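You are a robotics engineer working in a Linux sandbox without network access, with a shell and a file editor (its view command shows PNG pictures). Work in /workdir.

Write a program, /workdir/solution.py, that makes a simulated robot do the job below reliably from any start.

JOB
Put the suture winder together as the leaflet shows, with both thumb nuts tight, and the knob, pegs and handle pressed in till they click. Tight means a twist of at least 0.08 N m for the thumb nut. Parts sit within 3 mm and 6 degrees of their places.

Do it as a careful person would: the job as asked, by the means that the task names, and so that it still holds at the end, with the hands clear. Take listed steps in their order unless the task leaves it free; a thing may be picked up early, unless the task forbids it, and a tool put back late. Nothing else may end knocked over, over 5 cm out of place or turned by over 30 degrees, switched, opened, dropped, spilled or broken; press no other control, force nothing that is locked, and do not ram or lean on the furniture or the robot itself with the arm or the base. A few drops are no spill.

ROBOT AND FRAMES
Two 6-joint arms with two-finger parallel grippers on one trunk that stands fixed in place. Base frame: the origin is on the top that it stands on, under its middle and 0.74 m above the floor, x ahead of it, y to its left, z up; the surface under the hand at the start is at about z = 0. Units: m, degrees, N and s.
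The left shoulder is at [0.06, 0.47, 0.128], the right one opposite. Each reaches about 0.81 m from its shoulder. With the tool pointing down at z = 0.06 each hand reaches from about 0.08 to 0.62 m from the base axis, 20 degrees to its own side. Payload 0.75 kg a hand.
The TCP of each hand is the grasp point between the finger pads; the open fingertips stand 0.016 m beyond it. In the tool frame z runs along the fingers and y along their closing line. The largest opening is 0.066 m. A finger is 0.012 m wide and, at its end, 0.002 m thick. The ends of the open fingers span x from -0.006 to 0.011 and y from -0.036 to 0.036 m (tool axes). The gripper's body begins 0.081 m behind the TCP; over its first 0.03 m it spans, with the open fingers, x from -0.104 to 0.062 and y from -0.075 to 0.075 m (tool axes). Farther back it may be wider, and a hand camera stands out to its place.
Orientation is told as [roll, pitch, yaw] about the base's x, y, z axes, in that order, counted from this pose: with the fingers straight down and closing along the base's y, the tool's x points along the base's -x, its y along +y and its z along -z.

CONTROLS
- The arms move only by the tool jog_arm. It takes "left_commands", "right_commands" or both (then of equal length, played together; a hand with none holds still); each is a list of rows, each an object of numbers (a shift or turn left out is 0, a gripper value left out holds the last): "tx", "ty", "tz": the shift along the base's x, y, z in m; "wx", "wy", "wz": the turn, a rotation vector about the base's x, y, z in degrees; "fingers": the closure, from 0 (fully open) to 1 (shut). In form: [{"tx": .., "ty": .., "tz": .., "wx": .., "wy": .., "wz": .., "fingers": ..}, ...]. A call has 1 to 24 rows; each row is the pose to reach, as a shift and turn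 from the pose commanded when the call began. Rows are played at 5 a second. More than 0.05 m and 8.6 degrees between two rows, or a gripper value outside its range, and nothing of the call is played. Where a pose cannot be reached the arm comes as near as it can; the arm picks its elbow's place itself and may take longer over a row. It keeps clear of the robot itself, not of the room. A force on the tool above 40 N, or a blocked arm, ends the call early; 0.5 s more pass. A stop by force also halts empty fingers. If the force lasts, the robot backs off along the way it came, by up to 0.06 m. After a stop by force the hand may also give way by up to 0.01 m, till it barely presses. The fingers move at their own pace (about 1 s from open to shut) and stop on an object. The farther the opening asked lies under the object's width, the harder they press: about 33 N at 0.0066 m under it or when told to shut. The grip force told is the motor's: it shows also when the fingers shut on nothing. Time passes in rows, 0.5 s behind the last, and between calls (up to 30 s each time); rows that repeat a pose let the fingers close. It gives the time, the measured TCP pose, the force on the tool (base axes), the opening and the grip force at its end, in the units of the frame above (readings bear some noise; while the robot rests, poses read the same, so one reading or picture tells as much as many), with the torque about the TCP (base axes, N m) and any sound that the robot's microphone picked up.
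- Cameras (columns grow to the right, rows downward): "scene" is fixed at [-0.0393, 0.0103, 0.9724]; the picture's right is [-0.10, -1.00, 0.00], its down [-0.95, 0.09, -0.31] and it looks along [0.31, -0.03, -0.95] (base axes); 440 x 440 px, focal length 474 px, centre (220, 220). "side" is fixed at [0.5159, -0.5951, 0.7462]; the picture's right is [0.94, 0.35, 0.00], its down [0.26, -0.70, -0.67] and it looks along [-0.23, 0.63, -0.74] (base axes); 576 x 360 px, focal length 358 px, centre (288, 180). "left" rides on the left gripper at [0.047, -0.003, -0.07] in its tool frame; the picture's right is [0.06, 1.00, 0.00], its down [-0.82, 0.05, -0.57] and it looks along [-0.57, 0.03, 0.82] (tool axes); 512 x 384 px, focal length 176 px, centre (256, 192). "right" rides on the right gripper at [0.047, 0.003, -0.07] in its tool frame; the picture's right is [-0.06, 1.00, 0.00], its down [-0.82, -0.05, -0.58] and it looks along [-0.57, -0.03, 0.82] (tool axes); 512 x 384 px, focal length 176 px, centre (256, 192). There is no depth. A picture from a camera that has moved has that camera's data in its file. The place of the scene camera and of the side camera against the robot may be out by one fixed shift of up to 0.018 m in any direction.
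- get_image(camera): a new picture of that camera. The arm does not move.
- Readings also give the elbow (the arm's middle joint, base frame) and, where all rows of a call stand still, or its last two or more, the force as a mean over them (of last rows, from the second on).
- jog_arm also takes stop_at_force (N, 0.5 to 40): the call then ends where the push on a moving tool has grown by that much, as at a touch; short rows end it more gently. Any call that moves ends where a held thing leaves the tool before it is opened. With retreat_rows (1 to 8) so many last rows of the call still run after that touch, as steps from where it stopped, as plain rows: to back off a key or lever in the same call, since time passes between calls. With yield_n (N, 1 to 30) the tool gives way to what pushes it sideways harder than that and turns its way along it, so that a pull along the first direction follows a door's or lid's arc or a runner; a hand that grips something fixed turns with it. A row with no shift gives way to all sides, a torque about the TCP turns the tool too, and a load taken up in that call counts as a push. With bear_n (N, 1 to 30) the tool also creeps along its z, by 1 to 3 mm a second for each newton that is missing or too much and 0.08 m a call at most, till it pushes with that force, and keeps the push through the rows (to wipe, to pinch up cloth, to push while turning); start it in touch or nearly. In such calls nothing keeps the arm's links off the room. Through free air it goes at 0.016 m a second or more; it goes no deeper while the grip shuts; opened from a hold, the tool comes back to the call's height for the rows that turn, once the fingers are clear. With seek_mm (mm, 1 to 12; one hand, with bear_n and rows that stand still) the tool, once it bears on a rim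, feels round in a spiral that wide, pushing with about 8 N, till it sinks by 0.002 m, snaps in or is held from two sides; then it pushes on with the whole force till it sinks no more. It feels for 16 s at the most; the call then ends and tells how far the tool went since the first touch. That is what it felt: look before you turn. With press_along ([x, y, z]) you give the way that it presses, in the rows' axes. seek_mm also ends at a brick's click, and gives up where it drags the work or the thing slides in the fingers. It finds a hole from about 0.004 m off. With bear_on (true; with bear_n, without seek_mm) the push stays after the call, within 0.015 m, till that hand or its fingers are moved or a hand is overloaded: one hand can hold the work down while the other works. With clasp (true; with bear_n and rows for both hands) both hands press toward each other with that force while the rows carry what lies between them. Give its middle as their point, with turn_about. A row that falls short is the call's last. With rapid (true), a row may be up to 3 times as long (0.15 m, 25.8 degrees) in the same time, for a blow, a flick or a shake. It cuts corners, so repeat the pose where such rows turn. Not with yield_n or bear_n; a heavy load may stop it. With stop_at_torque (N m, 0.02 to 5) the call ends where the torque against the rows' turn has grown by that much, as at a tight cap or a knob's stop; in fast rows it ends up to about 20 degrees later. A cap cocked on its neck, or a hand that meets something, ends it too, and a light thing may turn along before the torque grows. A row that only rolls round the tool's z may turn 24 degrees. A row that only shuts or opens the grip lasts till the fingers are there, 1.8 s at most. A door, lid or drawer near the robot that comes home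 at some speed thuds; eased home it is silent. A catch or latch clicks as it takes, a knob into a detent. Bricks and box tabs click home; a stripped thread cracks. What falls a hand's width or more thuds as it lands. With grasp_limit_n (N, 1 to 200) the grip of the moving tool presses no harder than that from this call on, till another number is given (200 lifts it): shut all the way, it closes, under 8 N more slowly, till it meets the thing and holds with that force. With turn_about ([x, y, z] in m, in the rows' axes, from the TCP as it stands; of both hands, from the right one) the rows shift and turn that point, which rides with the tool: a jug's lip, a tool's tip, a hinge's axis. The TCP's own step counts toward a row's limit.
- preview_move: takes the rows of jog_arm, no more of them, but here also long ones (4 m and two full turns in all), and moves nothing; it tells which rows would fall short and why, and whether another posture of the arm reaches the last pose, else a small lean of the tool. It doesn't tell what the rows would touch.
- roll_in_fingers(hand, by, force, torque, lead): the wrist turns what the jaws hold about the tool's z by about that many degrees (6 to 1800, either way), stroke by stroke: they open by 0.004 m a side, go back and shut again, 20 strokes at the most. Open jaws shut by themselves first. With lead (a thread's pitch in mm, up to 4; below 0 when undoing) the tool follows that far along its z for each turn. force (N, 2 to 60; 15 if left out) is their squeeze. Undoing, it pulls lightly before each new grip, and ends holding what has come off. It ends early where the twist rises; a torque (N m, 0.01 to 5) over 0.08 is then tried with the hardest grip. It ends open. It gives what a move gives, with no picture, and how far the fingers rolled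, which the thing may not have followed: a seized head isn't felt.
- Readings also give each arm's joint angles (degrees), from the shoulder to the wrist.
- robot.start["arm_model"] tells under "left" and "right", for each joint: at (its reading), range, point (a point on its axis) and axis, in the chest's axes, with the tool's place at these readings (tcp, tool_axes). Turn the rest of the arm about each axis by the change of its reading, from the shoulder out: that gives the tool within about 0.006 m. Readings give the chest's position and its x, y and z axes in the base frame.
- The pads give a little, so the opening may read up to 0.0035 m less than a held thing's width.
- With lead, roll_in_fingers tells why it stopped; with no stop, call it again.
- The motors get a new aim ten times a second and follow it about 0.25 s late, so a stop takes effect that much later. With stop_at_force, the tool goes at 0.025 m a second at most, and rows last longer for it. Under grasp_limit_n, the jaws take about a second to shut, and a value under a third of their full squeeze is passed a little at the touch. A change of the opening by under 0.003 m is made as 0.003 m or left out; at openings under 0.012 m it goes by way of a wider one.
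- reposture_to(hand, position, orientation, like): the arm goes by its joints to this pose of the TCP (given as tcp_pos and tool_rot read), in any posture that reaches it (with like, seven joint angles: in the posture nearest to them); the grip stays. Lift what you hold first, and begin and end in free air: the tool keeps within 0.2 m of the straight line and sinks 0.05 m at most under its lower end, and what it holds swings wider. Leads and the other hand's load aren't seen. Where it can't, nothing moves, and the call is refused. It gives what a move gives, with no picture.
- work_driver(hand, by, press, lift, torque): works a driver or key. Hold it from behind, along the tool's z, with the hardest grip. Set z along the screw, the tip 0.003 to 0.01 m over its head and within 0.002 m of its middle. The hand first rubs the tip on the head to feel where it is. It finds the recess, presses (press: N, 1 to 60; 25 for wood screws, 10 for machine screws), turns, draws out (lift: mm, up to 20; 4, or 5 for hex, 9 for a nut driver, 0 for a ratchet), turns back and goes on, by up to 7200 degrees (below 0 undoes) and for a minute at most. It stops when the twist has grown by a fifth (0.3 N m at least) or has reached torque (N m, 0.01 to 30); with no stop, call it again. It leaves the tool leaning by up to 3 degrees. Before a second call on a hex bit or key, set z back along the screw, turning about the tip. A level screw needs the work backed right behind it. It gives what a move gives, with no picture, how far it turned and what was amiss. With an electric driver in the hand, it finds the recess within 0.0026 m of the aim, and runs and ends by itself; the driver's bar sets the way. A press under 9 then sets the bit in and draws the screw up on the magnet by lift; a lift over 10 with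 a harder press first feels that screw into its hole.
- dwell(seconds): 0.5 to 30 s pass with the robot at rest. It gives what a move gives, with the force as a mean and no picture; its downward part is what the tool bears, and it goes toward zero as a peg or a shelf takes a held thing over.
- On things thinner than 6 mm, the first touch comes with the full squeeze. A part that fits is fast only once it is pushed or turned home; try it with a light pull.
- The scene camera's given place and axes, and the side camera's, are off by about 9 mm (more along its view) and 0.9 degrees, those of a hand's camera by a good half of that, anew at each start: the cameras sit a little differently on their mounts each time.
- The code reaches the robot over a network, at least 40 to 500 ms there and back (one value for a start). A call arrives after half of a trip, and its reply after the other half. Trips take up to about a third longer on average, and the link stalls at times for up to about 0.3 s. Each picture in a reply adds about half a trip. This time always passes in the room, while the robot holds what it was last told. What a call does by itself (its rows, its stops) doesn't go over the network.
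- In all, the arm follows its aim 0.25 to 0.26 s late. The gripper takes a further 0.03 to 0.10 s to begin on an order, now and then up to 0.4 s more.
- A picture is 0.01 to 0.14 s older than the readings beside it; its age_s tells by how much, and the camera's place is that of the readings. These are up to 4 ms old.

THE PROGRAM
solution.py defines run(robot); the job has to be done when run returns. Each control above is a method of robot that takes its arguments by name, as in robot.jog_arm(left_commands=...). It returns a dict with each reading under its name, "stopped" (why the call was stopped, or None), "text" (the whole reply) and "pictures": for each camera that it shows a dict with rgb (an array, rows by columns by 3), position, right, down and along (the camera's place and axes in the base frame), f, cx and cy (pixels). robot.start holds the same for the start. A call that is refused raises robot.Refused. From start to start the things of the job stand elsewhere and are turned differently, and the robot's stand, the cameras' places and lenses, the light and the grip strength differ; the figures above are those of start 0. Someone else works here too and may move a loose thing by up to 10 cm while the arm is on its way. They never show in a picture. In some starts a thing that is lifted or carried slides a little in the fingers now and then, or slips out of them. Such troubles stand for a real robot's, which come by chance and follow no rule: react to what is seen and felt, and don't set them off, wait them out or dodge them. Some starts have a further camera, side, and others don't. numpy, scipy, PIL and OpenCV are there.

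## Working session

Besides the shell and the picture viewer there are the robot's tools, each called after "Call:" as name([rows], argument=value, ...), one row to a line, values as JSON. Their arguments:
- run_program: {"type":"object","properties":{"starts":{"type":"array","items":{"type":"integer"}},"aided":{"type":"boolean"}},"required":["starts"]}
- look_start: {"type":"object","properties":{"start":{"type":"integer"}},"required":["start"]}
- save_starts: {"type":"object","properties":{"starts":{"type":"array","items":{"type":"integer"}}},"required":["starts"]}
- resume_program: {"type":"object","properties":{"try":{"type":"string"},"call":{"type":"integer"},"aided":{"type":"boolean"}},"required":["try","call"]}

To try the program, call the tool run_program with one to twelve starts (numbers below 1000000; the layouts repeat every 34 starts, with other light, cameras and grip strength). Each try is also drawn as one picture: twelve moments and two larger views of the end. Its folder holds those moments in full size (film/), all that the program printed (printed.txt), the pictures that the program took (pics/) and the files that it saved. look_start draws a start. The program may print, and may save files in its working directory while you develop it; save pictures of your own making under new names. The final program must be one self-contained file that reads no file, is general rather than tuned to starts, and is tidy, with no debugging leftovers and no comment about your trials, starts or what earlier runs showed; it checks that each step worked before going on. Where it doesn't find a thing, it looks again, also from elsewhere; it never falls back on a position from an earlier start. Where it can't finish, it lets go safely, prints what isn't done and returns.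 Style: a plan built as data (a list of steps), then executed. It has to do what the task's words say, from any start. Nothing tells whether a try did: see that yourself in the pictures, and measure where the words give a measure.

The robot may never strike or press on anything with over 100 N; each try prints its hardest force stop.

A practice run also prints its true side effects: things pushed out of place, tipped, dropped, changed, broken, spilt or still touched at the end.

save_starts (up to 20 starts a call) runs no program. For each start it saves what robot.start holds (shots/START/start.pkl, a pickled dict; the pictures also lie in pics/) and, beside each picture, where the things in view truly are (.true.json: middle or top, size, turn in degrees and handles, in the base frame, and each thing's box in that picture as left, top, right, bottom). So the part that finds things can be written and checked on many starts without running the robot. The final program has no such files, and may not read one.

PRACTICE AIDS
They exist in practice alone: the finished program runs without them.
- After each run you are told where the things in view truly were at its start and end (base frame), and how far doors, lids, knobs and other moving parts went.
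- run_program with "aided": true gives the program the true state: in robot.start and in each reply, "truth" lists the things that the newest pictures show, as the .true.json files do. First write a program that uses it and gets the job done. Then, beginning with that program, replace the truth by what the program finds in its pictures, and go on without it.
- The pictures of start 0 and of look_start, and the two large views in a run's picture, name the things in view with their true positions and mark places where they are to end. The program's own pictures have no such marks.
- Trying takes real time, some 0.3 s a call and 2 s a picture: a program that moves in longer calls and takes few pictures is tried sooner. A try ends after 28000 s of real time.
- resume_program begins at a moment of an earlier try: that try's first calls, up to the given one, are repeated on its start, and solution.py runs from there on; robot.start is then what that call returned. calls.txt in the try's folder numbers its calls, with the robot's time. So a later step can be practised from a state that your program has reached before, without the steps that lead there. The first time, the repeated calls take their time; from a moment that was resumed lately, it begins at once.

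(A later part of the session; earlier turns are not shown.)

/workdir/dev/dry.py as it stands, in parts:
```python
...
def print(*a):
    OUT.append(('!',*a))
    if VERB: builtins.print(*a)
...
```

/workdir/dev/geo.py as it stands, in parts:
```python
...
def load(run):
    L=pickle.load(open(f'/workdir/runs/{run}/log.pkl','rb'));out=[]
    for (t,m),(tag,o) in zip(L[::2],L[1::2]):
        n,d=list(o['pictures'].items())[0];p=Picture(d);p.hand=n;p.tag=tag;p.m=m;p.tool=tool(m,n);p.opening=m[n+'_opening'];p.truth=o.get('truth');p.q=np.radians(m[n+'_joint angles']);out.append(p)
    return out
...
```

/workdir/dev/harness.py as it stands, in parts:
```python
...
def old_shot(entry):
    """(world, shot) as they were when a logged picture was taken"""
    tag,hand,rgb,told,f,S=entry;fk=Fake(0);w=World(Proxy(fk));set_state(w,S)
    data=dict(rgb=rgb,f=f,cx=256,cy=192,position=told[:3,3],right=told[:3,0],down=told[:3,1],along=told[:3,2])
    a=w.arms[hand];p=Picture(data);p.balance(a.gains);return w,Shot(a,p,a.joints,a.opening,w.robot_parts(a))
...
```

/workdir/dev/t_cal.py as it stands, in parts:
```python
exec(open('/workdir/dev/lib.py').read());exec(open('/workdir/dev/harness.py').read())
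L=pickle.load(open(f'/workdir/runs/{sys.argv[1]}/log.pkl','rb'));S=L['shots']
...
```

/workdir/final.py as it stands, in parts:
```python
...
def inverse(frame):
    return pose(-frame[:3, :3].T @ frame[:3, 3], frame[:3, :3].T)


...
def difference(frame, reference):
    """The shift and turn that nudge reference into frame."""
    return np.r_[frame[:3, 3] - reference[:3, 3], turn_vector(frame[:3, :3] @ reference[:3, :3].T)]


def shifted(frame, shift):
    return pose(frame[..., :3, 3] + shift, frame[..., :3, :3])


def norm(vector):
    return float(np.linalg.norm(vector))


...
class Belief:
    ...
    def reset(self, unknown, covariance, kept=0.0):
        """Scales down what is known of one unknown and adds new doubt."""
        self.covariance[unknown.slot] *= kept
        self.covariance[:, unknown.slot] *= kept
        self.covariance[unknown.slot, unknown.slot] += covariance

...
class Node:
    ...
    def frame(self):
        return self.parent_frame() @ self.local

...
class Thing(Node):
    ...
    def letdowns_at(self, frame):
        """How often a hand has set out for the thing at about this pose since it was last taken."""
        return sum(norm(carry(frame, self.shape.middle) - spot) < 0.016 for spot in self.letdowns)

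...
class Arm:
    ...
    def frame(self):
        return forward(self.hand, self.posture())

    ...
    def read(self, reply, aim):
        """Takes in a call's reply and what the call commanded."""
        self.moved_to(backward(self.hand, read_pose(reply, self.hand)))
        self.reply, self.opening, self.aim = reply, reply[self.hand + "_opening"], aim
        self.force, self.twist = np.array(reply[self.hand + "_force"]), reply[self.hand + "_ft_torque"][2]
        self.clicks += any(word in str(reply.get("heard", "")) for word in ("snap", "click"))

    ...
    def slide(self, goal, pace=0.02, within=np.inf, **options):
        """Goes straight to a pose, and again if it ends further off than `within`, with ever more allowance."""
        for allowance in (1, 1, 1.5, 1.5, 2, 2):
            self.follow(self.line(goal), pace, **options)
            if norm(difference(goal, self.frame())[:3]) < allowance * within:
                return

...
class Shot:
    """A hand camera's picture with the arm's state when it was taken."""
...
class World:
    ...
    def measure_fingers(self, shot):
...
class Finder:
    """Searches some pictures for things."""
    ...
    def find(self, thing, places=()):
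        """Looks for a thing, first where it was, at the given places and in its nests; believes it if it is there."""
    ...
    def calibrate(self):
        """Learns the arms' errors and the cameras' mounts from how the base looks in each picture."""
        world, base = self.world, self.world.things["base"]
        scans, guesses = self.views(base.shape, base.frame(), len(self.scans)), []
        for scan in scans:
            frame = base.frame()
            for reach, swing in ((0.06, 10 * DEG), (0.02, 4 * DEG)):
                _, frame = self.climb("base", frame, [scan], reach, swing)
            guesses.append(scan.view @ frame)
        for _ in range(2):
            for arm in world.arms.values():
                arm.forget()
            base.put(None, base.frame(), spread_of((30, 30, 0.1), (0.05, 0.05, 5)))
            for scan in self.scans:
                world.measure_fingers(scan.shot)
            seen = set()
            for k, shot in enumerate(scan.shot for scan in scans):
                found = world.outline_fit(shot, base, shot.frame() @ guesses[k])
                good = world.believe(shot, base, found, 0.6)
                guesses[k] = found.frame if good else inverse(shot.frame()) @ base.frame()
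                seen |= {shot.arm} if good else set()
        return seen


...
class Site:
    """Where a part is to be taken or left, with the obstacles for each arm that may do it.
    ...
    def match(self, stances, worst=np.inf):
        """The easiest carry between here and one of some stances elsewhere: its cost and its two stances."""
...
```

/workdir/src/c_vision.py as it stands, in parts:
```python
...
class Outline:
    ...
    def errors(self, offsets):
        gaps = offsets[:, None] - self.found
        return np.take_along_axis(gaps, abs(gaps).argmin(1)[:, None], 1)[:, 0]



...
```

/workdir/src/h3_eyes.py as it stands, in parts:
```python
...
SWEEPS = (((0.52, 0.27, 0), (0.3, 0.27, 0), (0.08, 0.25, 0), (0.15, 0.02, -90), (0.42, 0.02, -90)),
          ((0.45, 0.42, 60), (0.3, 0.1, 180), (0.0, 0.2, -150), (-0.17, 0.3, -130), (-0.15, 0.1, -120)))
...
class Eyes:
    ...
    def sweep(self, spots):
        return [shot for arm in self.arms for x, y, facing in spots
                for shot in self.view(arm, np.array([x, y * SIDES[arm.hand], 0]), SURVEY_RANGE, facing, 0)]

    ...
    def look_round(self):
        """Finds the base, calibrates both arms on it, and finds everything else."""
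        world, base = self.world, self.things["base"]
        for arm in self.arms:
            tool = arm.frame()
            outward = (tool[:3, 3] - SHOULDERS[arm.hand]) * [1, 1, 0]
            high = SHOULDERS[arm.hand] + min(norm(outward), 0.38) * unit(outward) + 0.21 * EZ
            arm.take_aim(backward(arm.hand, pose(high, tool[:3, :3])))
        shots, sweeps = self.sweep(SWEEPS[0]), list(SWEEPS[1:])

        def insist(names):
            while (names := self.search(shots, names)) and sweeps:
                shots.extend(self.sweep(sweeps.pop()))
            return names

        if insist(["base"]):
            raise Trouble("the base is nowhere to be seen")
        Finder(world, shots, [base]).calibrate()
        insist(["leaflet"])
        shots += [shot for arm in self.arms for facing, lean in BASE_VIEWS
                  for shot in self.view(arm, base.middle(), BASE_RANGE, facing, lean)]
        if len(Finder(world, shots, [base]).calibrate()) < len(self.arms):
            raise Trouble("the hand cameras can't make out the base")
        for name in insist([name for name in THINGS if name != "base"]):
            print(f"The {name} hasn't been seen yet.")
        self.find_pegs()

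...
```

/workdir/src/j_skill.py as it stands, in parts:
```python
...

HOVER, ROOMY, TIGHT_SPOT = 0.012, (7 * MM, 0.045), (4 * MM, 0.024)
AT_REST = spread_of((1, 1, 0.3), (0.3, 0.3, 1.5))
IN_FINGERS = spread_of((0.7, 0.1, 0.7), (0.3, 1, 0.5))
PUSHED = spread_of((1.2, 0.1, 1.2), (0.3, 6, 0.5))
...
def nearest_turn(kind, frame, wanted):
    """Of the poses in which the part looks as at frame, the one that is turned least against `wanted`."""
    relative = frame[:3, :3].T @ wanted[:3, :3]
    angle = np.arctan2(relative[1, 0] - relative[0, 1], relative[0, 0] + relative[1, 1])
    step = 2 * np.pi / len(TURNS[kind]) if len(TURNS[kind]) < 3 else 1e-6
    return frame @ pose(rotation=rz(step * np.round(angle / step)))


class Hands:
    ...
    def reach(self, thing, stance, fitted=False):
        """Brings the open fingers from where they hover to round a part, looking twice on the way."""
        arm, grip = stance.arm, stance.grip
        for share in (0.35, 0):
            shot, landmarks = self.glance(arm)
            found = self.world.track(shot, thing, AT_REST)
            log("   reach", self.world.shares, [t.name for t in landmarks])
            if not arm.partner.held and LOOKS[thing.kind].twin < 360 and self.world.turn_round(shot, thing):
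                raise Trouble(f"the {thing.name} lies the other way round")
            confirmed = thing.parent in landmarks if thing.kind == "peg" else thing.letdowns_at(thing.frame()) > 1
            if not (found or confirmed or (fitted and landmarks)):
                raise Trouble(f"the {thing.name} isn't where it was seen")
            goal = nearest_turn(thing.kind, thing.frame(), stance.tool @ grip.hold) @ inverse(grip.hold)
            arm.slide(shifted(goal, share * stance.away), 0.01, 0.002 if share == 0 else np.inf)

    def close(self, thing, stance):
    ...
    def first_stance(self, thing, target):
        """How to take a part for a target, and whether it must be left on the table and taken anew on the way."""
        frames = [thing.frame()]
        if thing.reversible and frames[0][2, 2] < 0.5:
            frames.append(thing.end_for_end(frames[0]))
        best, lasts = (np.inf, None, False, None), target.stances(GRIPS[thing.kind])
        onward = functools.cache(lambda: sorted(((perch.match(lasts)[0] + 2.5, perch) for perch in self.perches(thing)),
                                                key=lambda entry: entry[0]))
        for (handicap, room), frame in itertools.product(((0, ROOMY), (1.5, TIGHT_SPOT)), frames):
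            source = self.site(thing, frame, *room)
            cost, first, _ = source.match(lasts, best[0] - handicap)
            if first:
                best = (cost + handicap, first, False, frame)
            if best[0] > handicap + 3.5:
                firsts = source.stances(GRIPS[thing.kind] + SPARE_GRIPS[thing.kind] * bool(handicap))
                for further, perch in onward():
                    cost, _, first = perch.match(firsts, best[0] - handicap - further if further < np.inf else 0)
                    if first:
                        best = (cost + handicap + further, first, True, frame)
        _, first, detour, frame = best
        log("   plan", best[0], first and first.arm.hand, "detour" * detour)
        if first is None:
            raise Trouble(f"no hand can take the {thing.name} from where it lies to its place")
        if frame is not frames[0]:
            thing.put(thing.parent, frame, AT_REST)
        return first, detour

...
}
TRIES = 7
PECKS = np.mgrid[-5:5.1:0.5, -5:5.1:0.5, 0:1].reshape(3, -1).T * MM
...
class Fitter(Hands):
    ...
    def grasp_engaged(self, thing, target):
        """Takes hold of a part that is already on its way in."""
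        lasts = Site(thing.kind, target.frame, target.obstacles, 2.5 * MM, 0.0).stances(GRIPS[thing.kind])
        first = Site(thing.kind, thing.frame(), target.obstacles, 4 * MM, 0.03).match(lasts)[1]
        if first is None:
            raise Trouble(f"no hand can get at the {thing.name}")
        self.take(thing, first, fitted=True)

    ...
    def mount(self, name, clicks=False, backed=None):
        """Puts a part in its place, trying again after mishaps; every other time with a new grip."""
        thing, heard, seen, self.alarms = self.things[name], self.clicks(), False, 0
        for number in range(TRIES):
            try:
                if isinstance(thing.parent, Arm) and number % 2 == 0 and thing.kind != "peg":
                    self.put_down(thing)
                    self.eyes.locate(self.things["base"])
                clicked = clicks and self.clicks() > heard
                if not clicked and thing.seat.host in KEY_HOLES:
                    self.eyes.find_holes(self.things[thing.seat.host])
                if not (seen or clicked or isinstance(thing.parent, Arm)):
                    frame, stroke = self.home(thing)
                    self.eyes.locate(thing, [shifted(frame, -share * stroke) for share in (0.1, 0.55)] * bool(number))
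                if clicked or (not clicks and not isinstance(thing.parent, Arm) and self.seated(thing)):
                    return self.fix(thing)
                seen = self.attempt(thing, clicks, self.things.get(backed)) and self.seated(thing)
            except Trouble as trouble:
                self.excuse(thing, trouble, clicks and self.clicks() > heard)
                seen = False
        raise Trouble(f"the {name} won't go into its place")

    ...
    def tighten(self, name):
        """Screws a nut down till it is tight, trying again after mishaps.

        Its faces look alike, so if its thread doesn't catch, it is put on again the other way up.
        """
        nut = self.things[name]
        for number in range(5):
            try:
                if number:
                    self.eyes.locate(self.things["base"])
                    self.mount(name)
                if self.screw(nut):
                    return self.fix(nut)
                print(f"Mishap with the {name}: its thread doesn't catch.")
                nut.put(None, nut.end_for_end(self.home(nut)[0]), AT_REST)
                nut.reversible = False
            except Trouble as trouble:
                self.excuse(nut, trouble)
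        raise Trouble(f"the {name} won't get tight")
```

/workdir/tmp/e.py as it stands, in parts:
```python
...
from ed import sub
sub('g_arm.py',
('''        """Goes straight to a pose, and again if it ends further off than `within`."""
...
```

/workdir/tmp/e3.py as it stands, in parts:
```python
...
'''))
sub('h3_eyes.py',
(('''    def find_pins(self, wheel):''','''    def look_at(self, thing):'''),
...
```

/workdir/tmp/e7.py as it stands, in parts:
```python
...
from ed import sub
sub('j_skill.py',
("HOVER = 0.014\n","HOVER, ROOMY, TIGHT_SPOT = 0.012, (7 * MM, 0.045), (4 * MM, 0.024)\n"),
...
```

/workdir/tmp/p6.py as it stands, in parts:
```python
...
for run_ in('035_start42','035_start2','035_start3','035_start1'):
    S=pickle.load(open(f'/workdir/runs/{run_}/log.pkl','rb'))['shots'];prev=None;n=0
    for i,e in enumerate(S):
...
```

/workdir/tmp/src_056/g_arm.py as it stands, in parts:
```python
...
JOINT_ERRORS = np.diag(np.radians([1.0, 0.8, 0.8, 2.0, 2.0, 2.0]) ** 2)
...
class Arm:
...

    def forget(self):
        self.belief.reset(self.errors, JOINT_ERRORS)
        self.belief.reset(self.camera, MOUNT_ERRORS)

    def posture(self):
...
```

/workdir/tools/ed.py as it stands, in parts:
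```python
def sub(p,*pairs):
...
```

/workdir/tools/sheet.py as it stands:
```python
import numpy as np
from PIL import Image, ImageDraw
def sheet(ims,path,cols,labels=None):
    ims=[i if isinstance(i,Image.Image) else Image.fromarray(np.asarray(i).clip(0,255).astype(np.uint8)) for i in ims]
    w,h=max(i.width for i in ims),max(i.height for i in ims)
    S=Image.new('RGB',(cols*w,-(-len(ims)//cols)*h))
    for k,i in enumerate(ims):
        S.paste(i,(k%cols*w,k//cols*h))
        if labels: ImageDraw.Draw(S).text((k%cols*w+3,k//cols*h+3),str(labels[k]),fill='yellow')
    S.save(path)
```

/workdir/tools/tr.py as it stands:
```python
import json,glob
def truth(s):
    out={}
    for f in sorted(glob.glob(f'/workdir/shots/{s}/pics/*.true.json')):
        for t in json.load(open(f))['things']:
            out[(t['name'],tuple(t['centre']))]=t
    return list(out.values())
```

```bash
cd /workdir && nproc && ls -d runs/0[45]*/log.pkl | wc -l && cat > dev/t_cal2.py <<'E'
exec(open('/workdir/dev/lib.py').read());exec(open('/workdir/dev/harness.py').read())
import builtins
log=lambda *a:None
for run_ in sys.argv[2:]:
    try:
        L=pickle.load(open(f'/workdir/runs/{run_}/log.pkl','rb'));S=L['shots']
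    except Exception: continue
    n=sum(e[0]=='' for e in S)
    if n<20 or len(S)<40: continue
    w,_=old_shot(S[0]);shots=[]
    for e in S[:n-2]:
        w2,sh=old_shot(e);a=w.arms[sh.arm.hand];shots.append(Shot(a,sh.picture,sh.joints.copy(),sh.opening,sh.robot_parts))
    base=w.things['base'];E=S[-1][5]['arms']
    def st(): return ' '.join('%5.1f %4.1f'%(norm(difference(a.camera.local,E[h]['cam'])[:3])/MM,abs(a.errors.angles-E[h]['err']).max()/DEG) for h,a in w.arms.items())
    first=shots[:10]
    if sys.argv[1]=='new':
        for sh in first: w.measure_fingers(sh)
    if not Finder(w,first,[base]).find(base): print(run_,'no base');continue
    s0=st();Finder(w,first,[base]).calibrate();s1=st()
    F=Finder(w,first,[w.things['leaflet']]);M=[]
    log=lambda *a:M.append(a[-1][:7]) if a[0]=='find' else None
    F.find(w.things['leaflet']);log=lambda *a:None
    Finder(w,shots,[base]).calibrate();print('%-12s'%run_,n,'|',s0,'|',s1,'|',st(),M,flush=True)
E
ls -d runs/0[45]*/log.pkl | cut -d/ -f2 > tmp/runs.txt; export OMP_NUM_THREADS=1 OPENBLAS_NUM_THREADS=1; time (cat tmp/runs.txt | xargs -n 8 -P $(nproc) python3 dev/t_cal2.py old > tmp/cal_old.txt 2>&1); wc -l tmp/cal_old.txt; awk '{m=($9>$11?$9:$11); print m, $0}' tmp/cal_old.txt | sort -rn | head -12 | cut -c1-140
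```

```text
2
65
65 tmp/cal_old.txt
43.5 055_start5   20 |   8.0  1.2  36.4  2.6 |   0.5  0.6  43.5  3.7 |   0.3  0.3   0.2  0.9 ['[(1.31,']
30.7 058_start21  20 |  19.8  5.2   2.6  1.4 |  30.7  3.0   0.3  0.4 |   0.1  0.3   0.3  0.3 ['[(1.39,']
27.1 059_start21  22 |  22.2  4.8   1.5  1.5 |  27.1  3.2   0.3  0.3 |   1.8  2.7   0.3  0.7 ['[(0.98,']
23.8 053_start5   20 |   7.7  1.2  38.9  2.7 |   0.2  0.5  23.8  3.3 |   0.1  0.2   0.2  0.6 ['[(1.38,']
23.2 052_start6   20 |  27.2  3.1   5.5  0.8 |  23.2  2.8   0.2  0.3 |   0.1  0.1   0.1  0.4 ['[(1.27,']
0.9 052_start5   20 |  10.0  0.8  33.5  2.3 |   0.3  0.6   0.9  2.9 |   0.2  0.2   0.3  0.4 ['[(1.52,']
0.8 054_start1   20 |   5.5  1.1   3.2  0.9 |   0.8  1.2   0.1  0.6 |   0.2  0.2   0.1  0.4 ['[(1.59,']
0.8 052_start2   20 |  12.0  2.9  13.1  2.7 |   0.8  3.6   0.1  1.1 |   0.1  0.3   0.1  0.2 ['[(1.55,']
0.7 055_start2   20 |   2.9  1.0  12.8  1.0 |   0.7  3.4   0.2  0.5 |   0.1  0.4   0.1  0.2 ['[(1.54,']
0.6 057_start89  20 |  18.0  5.5   2.7  1.8 |   0.6  2.2   0.2  0.7 |   0.5  0.3   0.2  0.1 ['[(1.49,']
0.6 040_start63  20 |   8.8  2.0   4.1  1.0 |   0.6  0.4   0.6  1.6 |   0.3  0.1   0.2  0.3 ['[(1.64,']
0.5 057_start75  20 |   2.5  0.4   4.2  0.7 |   0.5  0.3   0.2  0.2 |   0.4  0.3   0.1  0.2 ['[(1.57,']
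real	9m25.942s
user	9m6.305s
sys	0m18.565s
```

```bash
cd /workdir && cat > tmp/e1.py <<'E'
import sys;sys.path.insert(0,'tools')
from ed import sub
sub('g_arm.py',('''    def forget(self):
        self.belief.reset(self.errors, JOINT_ERRORS)
''','''    def forget(self):
        self.camera.local = self.told_mount
        self.belief.reset(self.errors, JOINT_ERRORS)
'''))
sub('h3_eyes.py',('''        shots, sweeps = self.sweep(SWEEPS[0]), list(SWEEPS[1:])
''','''        shots, sweeps = self.sweep(SWEEPS[0]), list(SWEEPS[1:])
        for shot in shots:
            world.measure_fingers(shot)
'''),('''        Finder(world, shots, [base]).calibrate()
        insist(["leaflet"])
''','''        for _ in range(2):
            Finder(world, shots, [base]).calibrate()
            if not insist(["leaflet"]):
                break
'''))
E
python3 tmp/e1.py; export OMP_NUM_THREADS=1 OPENBLAS_NUM_THREADS=1; (cat tmp/runs.txt | xargs -n 8 -P 2 python3 dev/t_cal2.py new > tmp/cal_new.txt 2>&1 &) ; sleep 560; wc -l tmp/cal_new.txt
```

```text
65 tmp/cal_new.txt
```

```bash
cd /workdir && for c in 9 10 11 12 14 15 16 17; do for v in old new; do awk -v c=$c -v v=$v '{a[NR]=$c} END{n=asort(a); printf "%s col%d med %.1f p90 %.1f max %.1f | ", v,c,a[int(n/2)],a[int(n*.9)],a[n]}' tmp/cal_$v.txt 2>/dev/null || python3 - <<E
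import numpy as np
a=np.array([float(l.split()[$c-1]) for l in open('tmp/cal_$v.txt')]);print('$v',$c,np.median(a),np.percentile(a,90).round(1),a.max(),end=' | ')
E
done; echo; done; awk '{print $NF, $0}' tmp/cal_new.txt | sort | head -4 | cut -c1-140;  awk '{m=($10>$12?$10:$12); print m, $0}' tmp/cal_new.txt | sort -rn | head -6 | cut -c1-140; awk '{m=($15>$17?$15:$17); print m, $0}' tmp/cal_new.txt | sort -rn | head -6 | cut -c1-140
```

```text
old col9 med 0.2 p90 0.6 max 30.7 | new col9 med 0.2 p90 0.4 max 1.9 | 
old col10 med 0.5 p90 1.9 max 3.6 | new col10 med 0.4 p90 1.4 max 3.5 | 
old col11 med 0.2 p90 0.4 max 43.5 | new col11 med 0.2 p90 0.3 max 0.8 | 
old col12 med 0.4 p90 1.1 max 3.7 | new col12 med 0.3 p90 1.0 max 1.9 | 
old col14 med 0.2 p90 0.4 max 1.8 | new col14 med 0.2 p90 0.4 max 2.1 | 
old col15 med 0.3 p90 0.5 max 2.7 | new col15 med 0.2 p90 0.5 max 0.8 | 
old col16 med 0.1 p90 0.2 max 0.3 | new col16 med 0.1 p90 0.2 max 0.3 | 
old col17 med 0.2 p90 0.5 max 0.9 | new col17 med 0.2 p90 0.4 max 0.8 | 
['[(1.46,'] 058_start21  20 |   0.2  4.8   0.5  1.4 |   0.2  1.2   0.3  0.4 |   0.1  0.1   0.3  0.3 ['[(1.46,']
['[(1.46,'] 059_start21  22 |   2.2  4.7   0.6  3.4 |   1.9  1.0   0.3  0.4 |   2.1  0.7   0.2  0.7 ['[(1.46,']
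['[(1.49,'] 057_start84  20 |   0.7  0.6   0.3  0.8 |   0.3  0.7   0.3  0.1 |   0.2  0.1   0.2  0.1 ['[(1.49,']
['[(1.5,['] 057_start76  20 |   0.5  0.5   0.2  0.4 |   0.3  1.3   0.1  0.3 |   0.1  0.3   0.1  0.4 ['[(1.5,[']
3.5 052_start2   20 |   0.5  0.5   0.2  0.5 |   0.5  3.5   0.1  0.3 |   0.1  0.4   0.1  0.1 ['[(1.54,']
3.3 055_start2   20 |   0.7  0.9   0.3  0.4 |   1.0  3.3   0.3  0.3 |   0.1  0.4   0.2  0.2 ['[(1.54,']
2.0 058_start18  30 |   0.2  0.5   0.2  0.4 |   0.4  2.0   0.3  0.2 |   0.3  0.4   0.3  0.1 ['[(1.6,[']
1.9 040_start63  20 |   0.5  0.8   0.1  0.4 |   0.6  0.5   0.5  1.9 |   0.3  0.1   0.2  0.4 ['[(1.58,']
1.9 040_start58  20 |   0.2  0.4   0.4  0.7 |   0.5  1.9   0.3  0.8 |   0.3  0.2   0.2  0.8 ['[(1.54,']
1.8 055_start3   20 |   0.1  3.6   0.3  2.1 |   0.2  1.8   0.3  1.0 |   0.1  0.3   0.1  0.2 ['[(1.58,']
0.8 058_start23  20 |   0.4  3.2   0.0  3.0 |   0.4  0.1   0.4  1.4 |   0.4  0.3   0.3  0.8 ['[(1.66,']
0.8 058_start20  20 |   0.4  0.2   0.1  0.6 |   0.2  0.1   0.1  0.4 |   0.1  0.8   0.1  0.2 ['[(1.66,']
0.8 040_start58  20 |   0.2  0.4   0.4  0.7 |   0.5  1.9   0.3  0.8 |   0.3  0.2   0.2  0.8 ['[(1.54,']
0.7 059_start21  22 |   2.2  4.7   0.6  3.4 |   1.9  1.0   0.3  0.4 |   2.1  0.7   0.2  0.7 ['[(1.46,']
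0.6 059_start20  20 |   0.2  0.3   0.1  0.5 |   0.2  0.4   0.1  0.5 |   0.1  0.6   0.1  0.2 ['[(1.64,']
0.6 059_start19  20 |   0.1  0.9   0.4  0.3 |   0.2  0.6   0.1  0.5 |   0.2  0.6   0.2  0.3 ['[(1.63,']
```

```bash
cd /workdir; grep -B1 "slipped out" runs/0*/dev.txt | grep -A1 "feed\|press\|seek\|peck" | cut -c1-150 | head -40; echo; cat runs/0*/printed.txt | grep Mishap | sed 's/left\|right/X/; s/first \|second //g' | sort | uniq -c | sort -rn | head -40; sed -n 1,125p src/d_parts.py | grep -n "CHEEK\|axle" | cut -c1-200
```

```text
runs/035_start2/dev.txt-   press 4 1 short -1.1 off 0.6 F [ 0. -1. 10.] op 4.0 
runs/035_start2/dev.txt:Mishap with the first peg: the first peg slipped out of the right hand.
--
runs/036_start1/dev.txt-   feed short 7.6 off 0.5 F [ -7. -11.   4.] op 5.6 
runs/036_start1/dev.txt:Mishap with the first peg: the first peg slipped out of the right hand.
--
runs/037_start42/dev.txt-   press 16 1 short -5.7 off 1.5 F [-1.  1. 18.] op 5.6 
runs/037_start42/dev.txt:Mishap with the second peg: the second peg slipped out of the right hand.
--
runs/059_start21/dev.txt-   feed short 42.4 off 2.4 F [-11.   9.  -1.] op 22.4 
runs/059_start21/dev.txt:Mishap with the axle: the axle slipped out of the left hand.

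     99 Mishap with the peg: the peg doesn't click.
     55 Mishap with the peg: the peg isn't where it was seen.
     51 Mishap with the nut: the nut isn't where it was seen.
     27 Mishap with the nut: there is no place to put the nut down.
     27 Mishap with the nut: the nut slipped out of the X hand.
     24 Mishap with the nut: the nut is nowhere to be seen.
     19 Mishap with the peg: no hand can take the peg where it lies.
     19 Mishap with the handle: the handle doesn't click.
     15 Mishap with the peg: there is no place to put the peg down.
     15 Mishap with the peg: the peg is nowhere to be seen.
     14 Mishap with the peg: no hand can take the peg from where it lies to its place.
     14 Mishap with the nut: there is no free way for the X arm.
     13 Mishap with the nut: the nut won't go into its place.
     13 Mishap with the crank wheel: the crank wheel slipped out of the X hand.
     12 Mishap with the nut: no hand can take the nut where it lies.
     12 Mishap with the nut: its thread doesn't catch.
     12 Mishap with the knob: the knob doesn't click.
     12 Mishap with the handle: no hand can take the handle where it lies.
     12 Mishap with the crank wheel: the crank wheel isn't where it was seen.
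     10 Mishap with the crank wheel: the crank wheel is nowhere to be seen.
      9 Mishap with the winding wheel: the winding wheel slipped out of the X hand.
      9 Mishap with the winding wheel: the fingers didn't shut squarely on the winding wheel.
      9 Mishap with the handle: the handle sticks.
      8 Mishap with the knob: the hands can't get at both ends of the axle.
      7 Mishap with the winding wheel: the winding wheel isn't where it was seen.
      7 Mishap with the roller: the roller isn't where it was seen.
      7 Mishap with the reel: no hand can take the reel from where it lies to its place.
      7 Mishap with the nut: the fingers didn't shut squarely on the nut.
      7 Mishap with the handle: the handle slides in the fingers and doesn't click.
      6 Mishap with the winding wheel: the winding wheel is nowhere to be seen.
      6 Mishap with the peg: the peg sticks.
      6 Mishap with the nut: the base is nowhere to be seen.
      6 Mishap with the knob: the fingers didn't shut squarely on the knob.
      6 Mishap with the knob: the axle isn't where it was seen.
      6 Mishap with the handle: the handle is nowhere to be seen.
      5 Mishap with the roller: the roller is nowhere to be seen.
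      5 Mishap with the nut: the X arm fell short.
      5 Mishap with the axle: the fingers didn't shut squarely on the axle.
      5 Mishap with the axle: no hand can take the axle from where it lies to its place.
      4 Mishap with the roller: the roller sticks.
8:CHEEKS = (-88.0, 25.0, 67.0)
9:CHEEK_FACE = 18.6
15:    x, y, z = CHEEKS
24:        faces = (x + side * 12.45, x + side * CHEEK_FACE)
91:    "axle": (lathe("steel", [(1.5, 0), (3.9, 3), (3.9, 53)])
```

```bash
cd /workdir && sed -n '/== straighten winding/,$p' runs/059_start19/dev.txt | cut -c1-170 | head -20; sed -n 110,250p src/g_arm.py; python3 - <<'E'
import pickle,numpy as np
for r in ('059_start19','059_start14'):
    L=pickle.load(open(f'/workdir/runs/{r}/log.pkl','rb'))
    C=L['calls']
    for i,(n,tag,k,a,o) in enumerate(C):
        if 'short' in o.get('text','') and k=='jog_arm':
            print(r,n,tag,[l for l in o['text'].split('\n') if 'short' in l][0][:400]);
            for c in C[i-3:i+3]:
                print('    ',c[0],c[2],c[4].get('right_tcp_pos'),c[4].get('right_tool_rot'),c[4].get('right_force'),c[4].get('right_joint angles'),c[4].get('right_opening'))
E
```

```text
== straighten winding wheel call 588 shot 135 t 957 real 582
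   askew -2.5 ('true', -2.0)
   reach ((0.07), (0.3)) ['base', 'rest']
Mishap with the second peg: the right arm fell short.
   askew 1.0 ('true', 1.0)
Done: straighten the winding wheel.
== straighten crank wheel call 612 shot 142 t 998 real 600
   askew 8.5 ('true', 9.0)
   reach ((0.76), (0.75)) ['base']
   ends [0.76 0.79] 0.81
   reach ((0.77), (0.74)) ['base']
   ends [0.8 0.8] 0.79
   closed 14.4 24.3
   in hand ((0.78), (0.75)) [ 0.36  0.09  0.2  -0.04  0.17  0.05] ['base']
   square up -7.45
   askew 1.0 ('true', 2.0)
Done: straighten the crank wheel.
calls 642 shots 151 real 623 cpu 88
    def lags(self):
        return usual_lags(self.hand, self.joints) + self.extra_lags

    def still(self):
        """The aim at which the arm neither sinks nor rises."""
        return self.joints + self.lags().mean(0)

    def take_aim(self, aim):
        """Sets the command outright, by the joints."""
        tool = forward(self.hand, within_reach(self.hand, aim))
        angles = Rotation.from_matrix(tool[:3, :3] @ TOOL_DOWN).as_euler("xyz", degrees=True)
        self.read(call(self.robot, "reposture_to", hand=self.hand, position=tool[:3, 3].tolist(),
                       orientation=angles.tolist(), like=list(self.reply[self.hand + "_joint angles"])), aim)

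    def settle(self, reply):
        """Stops and the robot's own routines shift the command by an unknown amount: sets one that holds still."""
        self.read(reply, self.aim)
        self.take_aim(self.still())

    def act(self, tool, **options):
        """Calls one of the robot's own routines."""
        reply = call(self.robot, tool, **options)
        for arm in (self, self.partner)[:1 + ("passed its limit" in str(reply["stopped"]))]:
            arm.settle(reply)
        self.check_hold(reply)

    def rows(self, aims, opening=None):
        start = forward(self.hand, self.aim)
        rows = [dict(zip(ROW_KEYS, (difference(tool, start) / np.repeat([1, DEG], 3)).tolist()))
                for tool in forward(self.hand, within_reach(self.hand, aims))]
        if opening is not None:
            for row in rows:
                row["fingers"] = float(np.clip(1 - opening / FULL_OPENING, 0, 1))
        return rows

    def paced(self, aims, pace):
        """Aims along the way through the given ones, with no more than `pace` metres of travel for each row."""
        way = np.vstack([self.aim, aims])
        fine = np.vstack([np.linspace(a, b, 12, endpoint=False) for a, b in zip(way, way[1:])] + [way[-1]])
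        tools = forward(self.hand, fine)
        turns = Rotation.from_matrix(tools[1:, :3, :3] @ tools[:-1, :3, :3].swapaxes(1, 2)).magnitude()
        shifts = np.linalg.norm(np.diff(tools[:, :3, 3], axis=0), axis=1)
        swings = abs(np.diff(fine, axis=0) / [1, 1, 1, 1.3, 1.3, 1.3]).max(1)
        run = np.r_[0, np.cumsum(np.max([shifts / pace, turns / (7 * DEG), swings / (6 * DEG)], 0) + 1e-9)]
        marks = np.linspace(0, run[-1], int(np.ceil(run[-1])) + 1)[1:]
        return np.stack([np.interp(marks, run, column) for column in fine.T], -1)

    def jog(self, aims, opening=None, rows=18, **options):
        """Plays one row for each aim, up to `rows` in a call; gives the reason if it is stopped."""
        for batch in np.array_split(aims, int(np.ceil(len(aims) / rows))):
            if stopped := jog_together({self: batch}, opening, **options):
                return stopped
        return None

    def aims_for(self, postures):
        """Aims that lead the joints through true postures, allowing for their lag."""
        joints = np.asarray(postures) - self.errors.angles - self.play.angles
        lag, aims = self.aim - self.joints, []
        for before, after in zip(np.vstack([self.joints, joints]), joints):
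            low, high = usual_lags(self.hand, after) + self.extra_lags
            share = (abs(after - before) / (0.08 * DEG)).clip(0, 1) ** 2
            lag = lag + share * (np.where(after > before, high, low) - lag)
            aims.append(after + lag)
        return np.array(aims)

    def follow(self, postures, pace=0.04, opening=None, learn=True):
        """Moves through true postures in free air."""
        start = self.posture()
        way = np.vstack([start, within_reach(self.hand, postures)])
        way = np.vstack([np.linspace(a, b, 2 + int(abs(b - a).max() / (3 * DEG)))[1:] for a, b in zip(way, way[1:])])
        aims = self.paced(self.aims_for(way), pace)
        if stopped := self.jog(np.vstack([aims, aims[-1]]), opening):
            raise Stopped(f"the {self.hand} arm {stopped}")
        last_step = way[-1] - (way[-2] if len(way) > 1 else start)
        if learn:
            miss = (way[-1] - self.posture()).clip(-0.6 * DEG, 0.6 * DEG) * (abs(last_step) > 0.08 * DEG)
            self.extra_lags[(last_step > 0).astype(int), range(6)] += miss * [0.2, 0.6, 0.25, 0.1, 0.15, 0.1]
            self.extra_lags = self.extra_lags.clip(-1.5 * DEG, 1.5 * DEG)

    def line(self, goal, step=0.01):
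        """True postures along the straight way from the tool's pose to goal."""
        start = self.frame()
        way = difference(goal, start)
        shares = np.linspace(0, 1, 2 + int(max(norm(way[:3]) / step, norm(way[3:]) / (3 * DEG))))[1:]
        postures = backward(self.hand, np.array([nudged(start, share * way) for share in shares]))
        if leeway(postures).min() < -8 * DEG or abs(np.diff(postures, axis=0, prepend=[self.posture()])).max() > 1:
            raise Trouble(f"the {self.hand} arm can't go straight there")
        return postures

    def slide(self, goal, pace=0.02, within=np.inf, **options):
        """Goes straight to a pose, and again if it ends further off than `within`, with ever more allowance."""
        for allowance in (1, 1, 1.5, 1.5, 2, 2):
            self.follow(self.line(goal), pace, **options)
            if norm(difference(goal, self.frame())[:3]) < allowance * within:
                return

    def roll(self, angle, step=20 * DEG, **options):
        """Turns the last joint alone; gives the reason if it is stopped."""
        shares = np.linspace(0, 1, 1 + int(np.ceil(abs(angle) / step + 1e-6)))[1:]
        aims = self.aim + np.outer(shares * angle, np.eye(6)[5])
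        return self.jog(aims, rows=int(min(170 * DEG / step, 16)), **options)

    def set_fingers(self, opening, **options):
        self.jog(np.tile(self.still(), (2, 1)), opening, **options)

    def give(self, force, point):
        """How far the aims must lead the joints for the hand to push with a force at a point."""
        return jacobian(self.hand, self.posture(), point)[:3].T @ force / STIFFNESS

    def leaning(self, tool, way):
        """The aim for a true pose at which each joint is about to give in to a move along `way`."""
        here, ahead = backward(self.hand, shifted(tool, np.outer((0, 0.002), way)))
        low, high = self.lags()
        share = ((ahead - here) / (0.16 * DEG) + 0.5).clip(0, 1)
        return here - self.errors.angles - self.play.angles + low + share * (high - low)

    def eased(self):
        """The aim with the push taken off."""
        return self.joints + (self.aim - self.joints).clip(*self.lags())

    def fell_short(self):
        """Whether the tool is much farther from its command than the joints' lags explain."""
        miss = difference(*forward(self.hand, np.array([self.aim, self.eased()])))
        return norm(miss[:3]) > 0.025 or norm(miss[3:]) > 6 * DEG


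def jog_together(aims, opening=None, pushing=False, **options):
    """Plays rows for one arm or both, as many for each; gives the reason if it is stopped."""
    first = next(iter(aims))
    commands = {arm.hand + "_commands": arm.rows(way, opening) for arm, way in aims.items()}
    reply = call(first.robot, "jog_arm", **commands, **options)
    stopped = reply["stopped"]
    if not stopped:
        for arm, way in aims.items():
            arm.read(reply, way[-1])
        stopped = "fell short" if not pushing and any(arm.fell_short() for arm in aims) else None
    if stopped:
        for arm in (first, first.partner):
            arm.settle(reply)
    for arm in aims:
        arm.check_hold(reply)
```

```bash
cd /workdir && python3 - <<'E' | cut -c1-260
import pickle,numpy as np
for r in ('059_start19','059_start14'):
    L=pickle.load(open(f'/workdir/runs/{r}/log.pkl','rb'))
    C=L['calls'];print(r)
    k0=max(i for i,c in enumerate(C) if c[1]=='second peg')
    for c in C[k0+1:]:
        if c[1]!='winding wheel':break
        a=c[3].get('right_commands');print('  ',c[0],c[2],len(a) if a else '',c[4].get('right_tcp_pos'),c[4].get('right_tool_rot'),c[4].get('right_force'),c[4].get('right_joint angles'),c[4].get('right_opening'),c[4].get('stopped'))
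E
```

```text
059_start19
   589 jog_arm 5 [0.2838, 0.01, 0.1188] [-2.4, 1.1, 81.4] [-6.5, -14.8, -3.7] [66.0, 37.9, 0.0, 53.9, -2.6, 88.7, -15.4] 0.0659 None
   590 get_image  None None None None None None
   591 jog_arm 16 [0.2979, -0.0145, 0.1192] [-1.0, -2.4, -18.2] [7.3, 15.6, 1.4] [63.4, 34.0, 0.0, 60.7, -2.5, 85.9, 81.8] 0.0659 None
   592 get_image  None None None None None None
   593 jog_arm 18 [0.2829, -0.0163, 0.1179] [-1.5, 2.3, 104.6] [6.6, 15.4, 1.5] [64.9, 32.2, 0.0, 64.0, -2.7, 84.6, -39.6] 0.0659 None
   594 jog_arm 18 [0.2672, -0.0187, 0.1189] [2.6, 0.5, -138.4] [7.9, 15.4, 2.2] [66.4, 29.9, 0.0, 67.8, -2.6, 82.9, -155.0] 0.0659 None
   595 get_image  None None None None None None
   596 get_image  None None None None None None
   597 jog_arm 12 [0.2581, -0.0245, 0.1155] [0.3, 2.7, 145.5] [0.8, 1.5, 3.4] [67.1, 28.2, 0.0, 71.2, -2.6, 81.4, -78.1] 0.0144 None
   598 jog_arm 11 [0.2759, -0.0296, 0.0956] [-2.7, 0.4, 75.7] [3.1, 6.4, 15.4] [65.0, 29.0, 0.0, 73.8, -2.8, 77.1, -10.1] 0.0148 None
   599 get_image  None None None None None None
   600 jog_arm 4 [0.2807, -0.0273, 0.0945] [-3.2, -2.0, 75.3] [5.2, 6.4, 30.2] [64.6, 28.1, 0.0, 75.5, -2.9, 73.8, -9.9] 0.0152 None
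   601 reposture_to  [0.2803, -0.0269, 0.0956] [-3.1, -2.3, 75.3] [-2.0, -3.2, 3.0] [64.6, 28.0, 0.0, 75.5, -2.7, 73.8, -9.9] 0.0144 None
   602 reposture_to  [0.2802, -0.0266, 0.0958] [-3.0, -2.3, 75.3] [-1.8, -2.1, 0.8] [64.6, 28.0, 0.0, 75.4, -2.7, 73.8, -9.9] 0.0144 None
   603 jog_arm 2 [0.2793, -0.0267, 0.0961] [-2.9, -2.2, 75.3] [-1.4, -1.6, -0.3] [64.7, 28.0, 0.0, 75.4, -2.5, 73.9, -10.0] 0.0234 None
   604 jog_arm 7 [0.279, -0.0285, 0.1366] [-3.0, -2.1, 75.2] [1.1, 0.8, -4.8] [64.7, 26.2, 0.0, 70.5, -2.6, 80.7, -10.2] 0.0234 None
   605 jog_arm 5 [0.2849, 0.0112, 0.1172] [-2.1, 1.6, 81.6] [-7.0, -15.4, -4.3] [65.9, 38.9, 0.0, 52.5, -2.5, 89.6, -15.7] 0.0659 None
   606 get_image  None None None None None None
   607 jog_arm 16 [0.2986, -0.0137, 0.1187] [-0.9, -2.4, -18.2] [8.1, 15.6, 1.9] [63.4, 34.1, 0.0, 60.6, -2.5, 85.9, 81.7] 0.0659 None
   608 get_image  None None None None None None
   609 jog_arm 18 [0.2824, -0.0156, 0.1186] [-1.6, 2.0, 104.6] [7.4, 14.8, 1.5] [64.9, 32.0, 0.0, 64.2, -2.6, 84.3, -39.5] 0.0659 None
   610 jog_arm 18 [0.2666, -0.0178, 0.1193] [2.7, 0.7, -138.2] [7.0, 14.9, 1.9] [66.5, 29.9, 0.0, 67.7, -2.8, 82.8, -154.9] 0.0659 None
   611 get_image  None None None None None None
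   612 get_image  None None None None None None
059_start14
   596 jog_arm 15 [0.3324, -0.0493, 0.1093] [14.3, 8.4, 79.9] [-0.9, -1.3, 1.8] [53.4, 42.8, 0.0, 48.5, 9.3, 102.4, -24.5] 0.0661 None
   597 get_image  None None None None None None
   598 jog_arm 16 [0.3271, -0.0895, 0.1145] [2.0, 4.7, -22.9] [9.3, 12.5, 0.4] [52.8, 22.5, 0.0, 80.8, 5.2, 76.0, 74.5] 0.0661 None
   599 get_image  None None None None None None
   600 jog_arm 18 [0.3428, -0.0446, 0.1403] [-5.5, -13.5, 100.7] [5.8, 8.1, 0.4] [54.1, 22.2, 0.0, 77.3, 6.4, 67.4, -47.8] 0.0661 None
   601 jog_arm 18 [0.2946, -0.0911, 0.1164] [-5.2, -0.6, -143.3] [7.6, 10.8, -0.9] [56.0, 18.5, 0.0, 86.7, 5.3, 73.7, -162.2] 0.0661 None
   602 get_image  None None None None None None
   603 get_image  None None None None None None
   604 jog_arm 17 [0.3457, -0.0437, 0.1327] [-5.0, -12.7, 101.7] [-4.0, -5.1, -0.9] [53.9, 23.7, 0.0, 76.3, 6.4, 67.8, -49.1] 0.0151 None
   605 jog_arm 16 [0.3443, -0.0759, 0.1007] [4.8, 3.0, -2.0] [-1.8, -2.8, 8.8] [52.0, 26.4, 0.0, 77.2, 5.5, 74.4, 52.7] 0.0151 None
   606 get_image  None None None None None None
   607 jog_arm 4 [0.3503, -0.0695, 0.1006] [7.1, 1.1, -2.5] [7.9, 8.3, 34.1] [52.0, 26.1, 0.0, 77.9, 5.3, 71.0, 53.0] 0.0151 None
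   608 reposture_to  [0.3502, -0.0696, 0.1021] [7.2, 1.0, -2.5] [-3.9, -4.2, -1.2] [52.0, 25.9, 0.0, 77.9, 5.3, 71.0, 53.0] 0.0151 None
   609 reposture_to  [0.3501, -0.0697, 0.1023] [7.1, 1.1, -2.5] [-4.0, -5.6, -3.4] [52.0, 25.9, 0.0, 77.8, 5.3, 71.1, 53.0] 0.0151 None
   610 jog_arm 2 [0.35, -0.0699, 0.1026] [7.1, 1.1, -2.4] [-5.0, -6.1, -2.7] [52.0, 25.9, 0.0, 77.8, 5.3, 71.3, 53.0] 0.0241 None
   611 jog_arm 7 [0.3478, -0.072, 0.1419] [7.2, 1.1, -2.1] [-0.3, 0.6, -5.2] [52.0, 23.7, 0.0, 73.6, 5.3, 77.5, 53.2] 0.0241 None
   612 jog_arm 16 [0.2922, -0.0503, 0.106] [-5.9, 7.7, 97.1] [-4.8, -11.1, -1.9] [64.8, 28.7, 0.0, 72.8, -9.2, 82.0, -31.2] 0.0661 None
   613 get_image  None None None None None None
   614 jog_arm 10 [0.317, -0.0818, 0.1244] [-2.1, 0.3, 38.9] [7.9, 12.8, 1.3] [57.3, 23.5, 0.0, 77.2, -1.9, 80.3, 18.7] 0.0661 None
   615 jog_arm 10 [0.3271, -0.0883, 0.1163] [2.4, 4.9, -23.0] [8.6, 11.9, 1.3] [52.7, 22.4, 0.0, 80.6, 5.6, 75.9, 74.5] 0.0661 None
   616 get_image  None None None None None None
   617 jog_arm 18 [0.3426, -0.0453, 0.1424] [-5.3, -13.5, 100.5] [-0.5, -1.0, -3.1] [54.0, 22.1, 0.0, 77.1, 6.4, 67.8, -47.6] 0.0661 None
   618 jog_arm 18 [0.2952, -0.0902, 0.1172] [-5.3, -0.3, -143.0] [7.4, 10.3, -1.5] [55.9, 18.5, 0.0, 86.5, 5.3, 73.7, -162.5] 0.0661 None
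   619 get_image  None None None None None None
   620 get_image  None None None None None None
```

```bash
cd /workdir && cat > tmp/e2.py <<'E'
import sys;sys.path.insert(0,'tools')
from ed import sub
sub('j_skill.py',('''HOVER, ROOMY, TIGHT_SPOT = 0.012, (7 * MM, 0.045), (4 * MM, 0.024)
''','''HOVER, ROOMY, TIGHT_SPOT = 0.012, (7 * MM, 0.045), (4 * MM, 0.024)
ROOMS = ((0, ROOMY), (1.5, TIGHT_SPOT))
'''),('''itertools.product(((0, ROOMY), (1.5, TIGHT_SPOT)), frames)''','''itertools.product(ROOMS, frames)'''),
('''        first = Site(thing.kind, thing.frame(), target.obstacles, 4 * MM, 0.03).match(lasts)[1]
        if first is None:
''','''        matches = {handicap: Site(thing.kind, thing.frame(), target.obstacles, *room).match(lasts)
                   for handicap, room in ROOMS}
        first = matches[min(matches, key=lambda handicap: handicap + matches[handicap][0])][1]
        log("   regrip", [round(m[0], 2) for m in matches.values()])
        if first is None:
'''),
('''            goal = nearest_turn(thing.kind, thing.frame(), stance.tool @ grip.hold) @ inverse(grip.hold)
            arm.slide(shifted(goal, share * stance.away), 0.01, 0.002 if share == 0 else np.inf)
''','''            goal = nearest_turn(thing.kind, thing.frame(), stance.tool @ grip.hold) @ inverse(grip.hold)
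            arm.slide(shifted(goal, share * stance.away + higher * EZ), 0.01, 0.002 if share == 0 else np.inf)
'''),
('''        """Brings the open fingers from where they hover to round a part, looking twice on the way."""
        arm, grip = stance.arm, stance.grip
''','''        """Brings the open fingers from where they hover to round a part, looking twice on the way.

        They may catch on the rest's rails, so after each failed grip there they stay a little higher.
        """
        arm, grip = stance.arm, stance.grip
        higher = np.clip(thing.letdowns_at(thing.frame()) - 1, 0, 2) * MM * (thing.parent is self.things["rest"])
'''),
('TRIES = 7','TRIES = 9'),('        for number in range(5):\n            try:\n                if number:','        for number in range(TRIES):\n            try:\n                if number:'))
E
python3 tmp/e2.py; cat > dev/faults.txt <<'E'
{5: {'askew': {'handle': 6, 'second peg': -6}, 'jam':['handle']}, 6: {'askew': {'handle': -6, 'second peg': 6}, 'jam':['first peg']}, 14: {'askew': {'handle': -6, 'second peg': 8}}, 19: {'askew': {'handle': 6, 'second peg': -8}},
 21: {'askew': {'second peg': 8}}, 2:{'askew': {'second peg': -8},'jam':['second peg']}, 24:{'askew': {'handle': 7, 'second peg': 8},'jam':['first peg','handle']}, 26:{'askew': {'handle': -7, 'second peg': -8}}}
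E
sed -n '/^def fix\|    def fix/,+3p' src/j_skill.py | head -5
```

```text
    def fix(self, thing):
        """Takes a part to be in its place for good."""
        frame = self.home(thing)[0]
        if thing.kind in KEY_HOLES:
```

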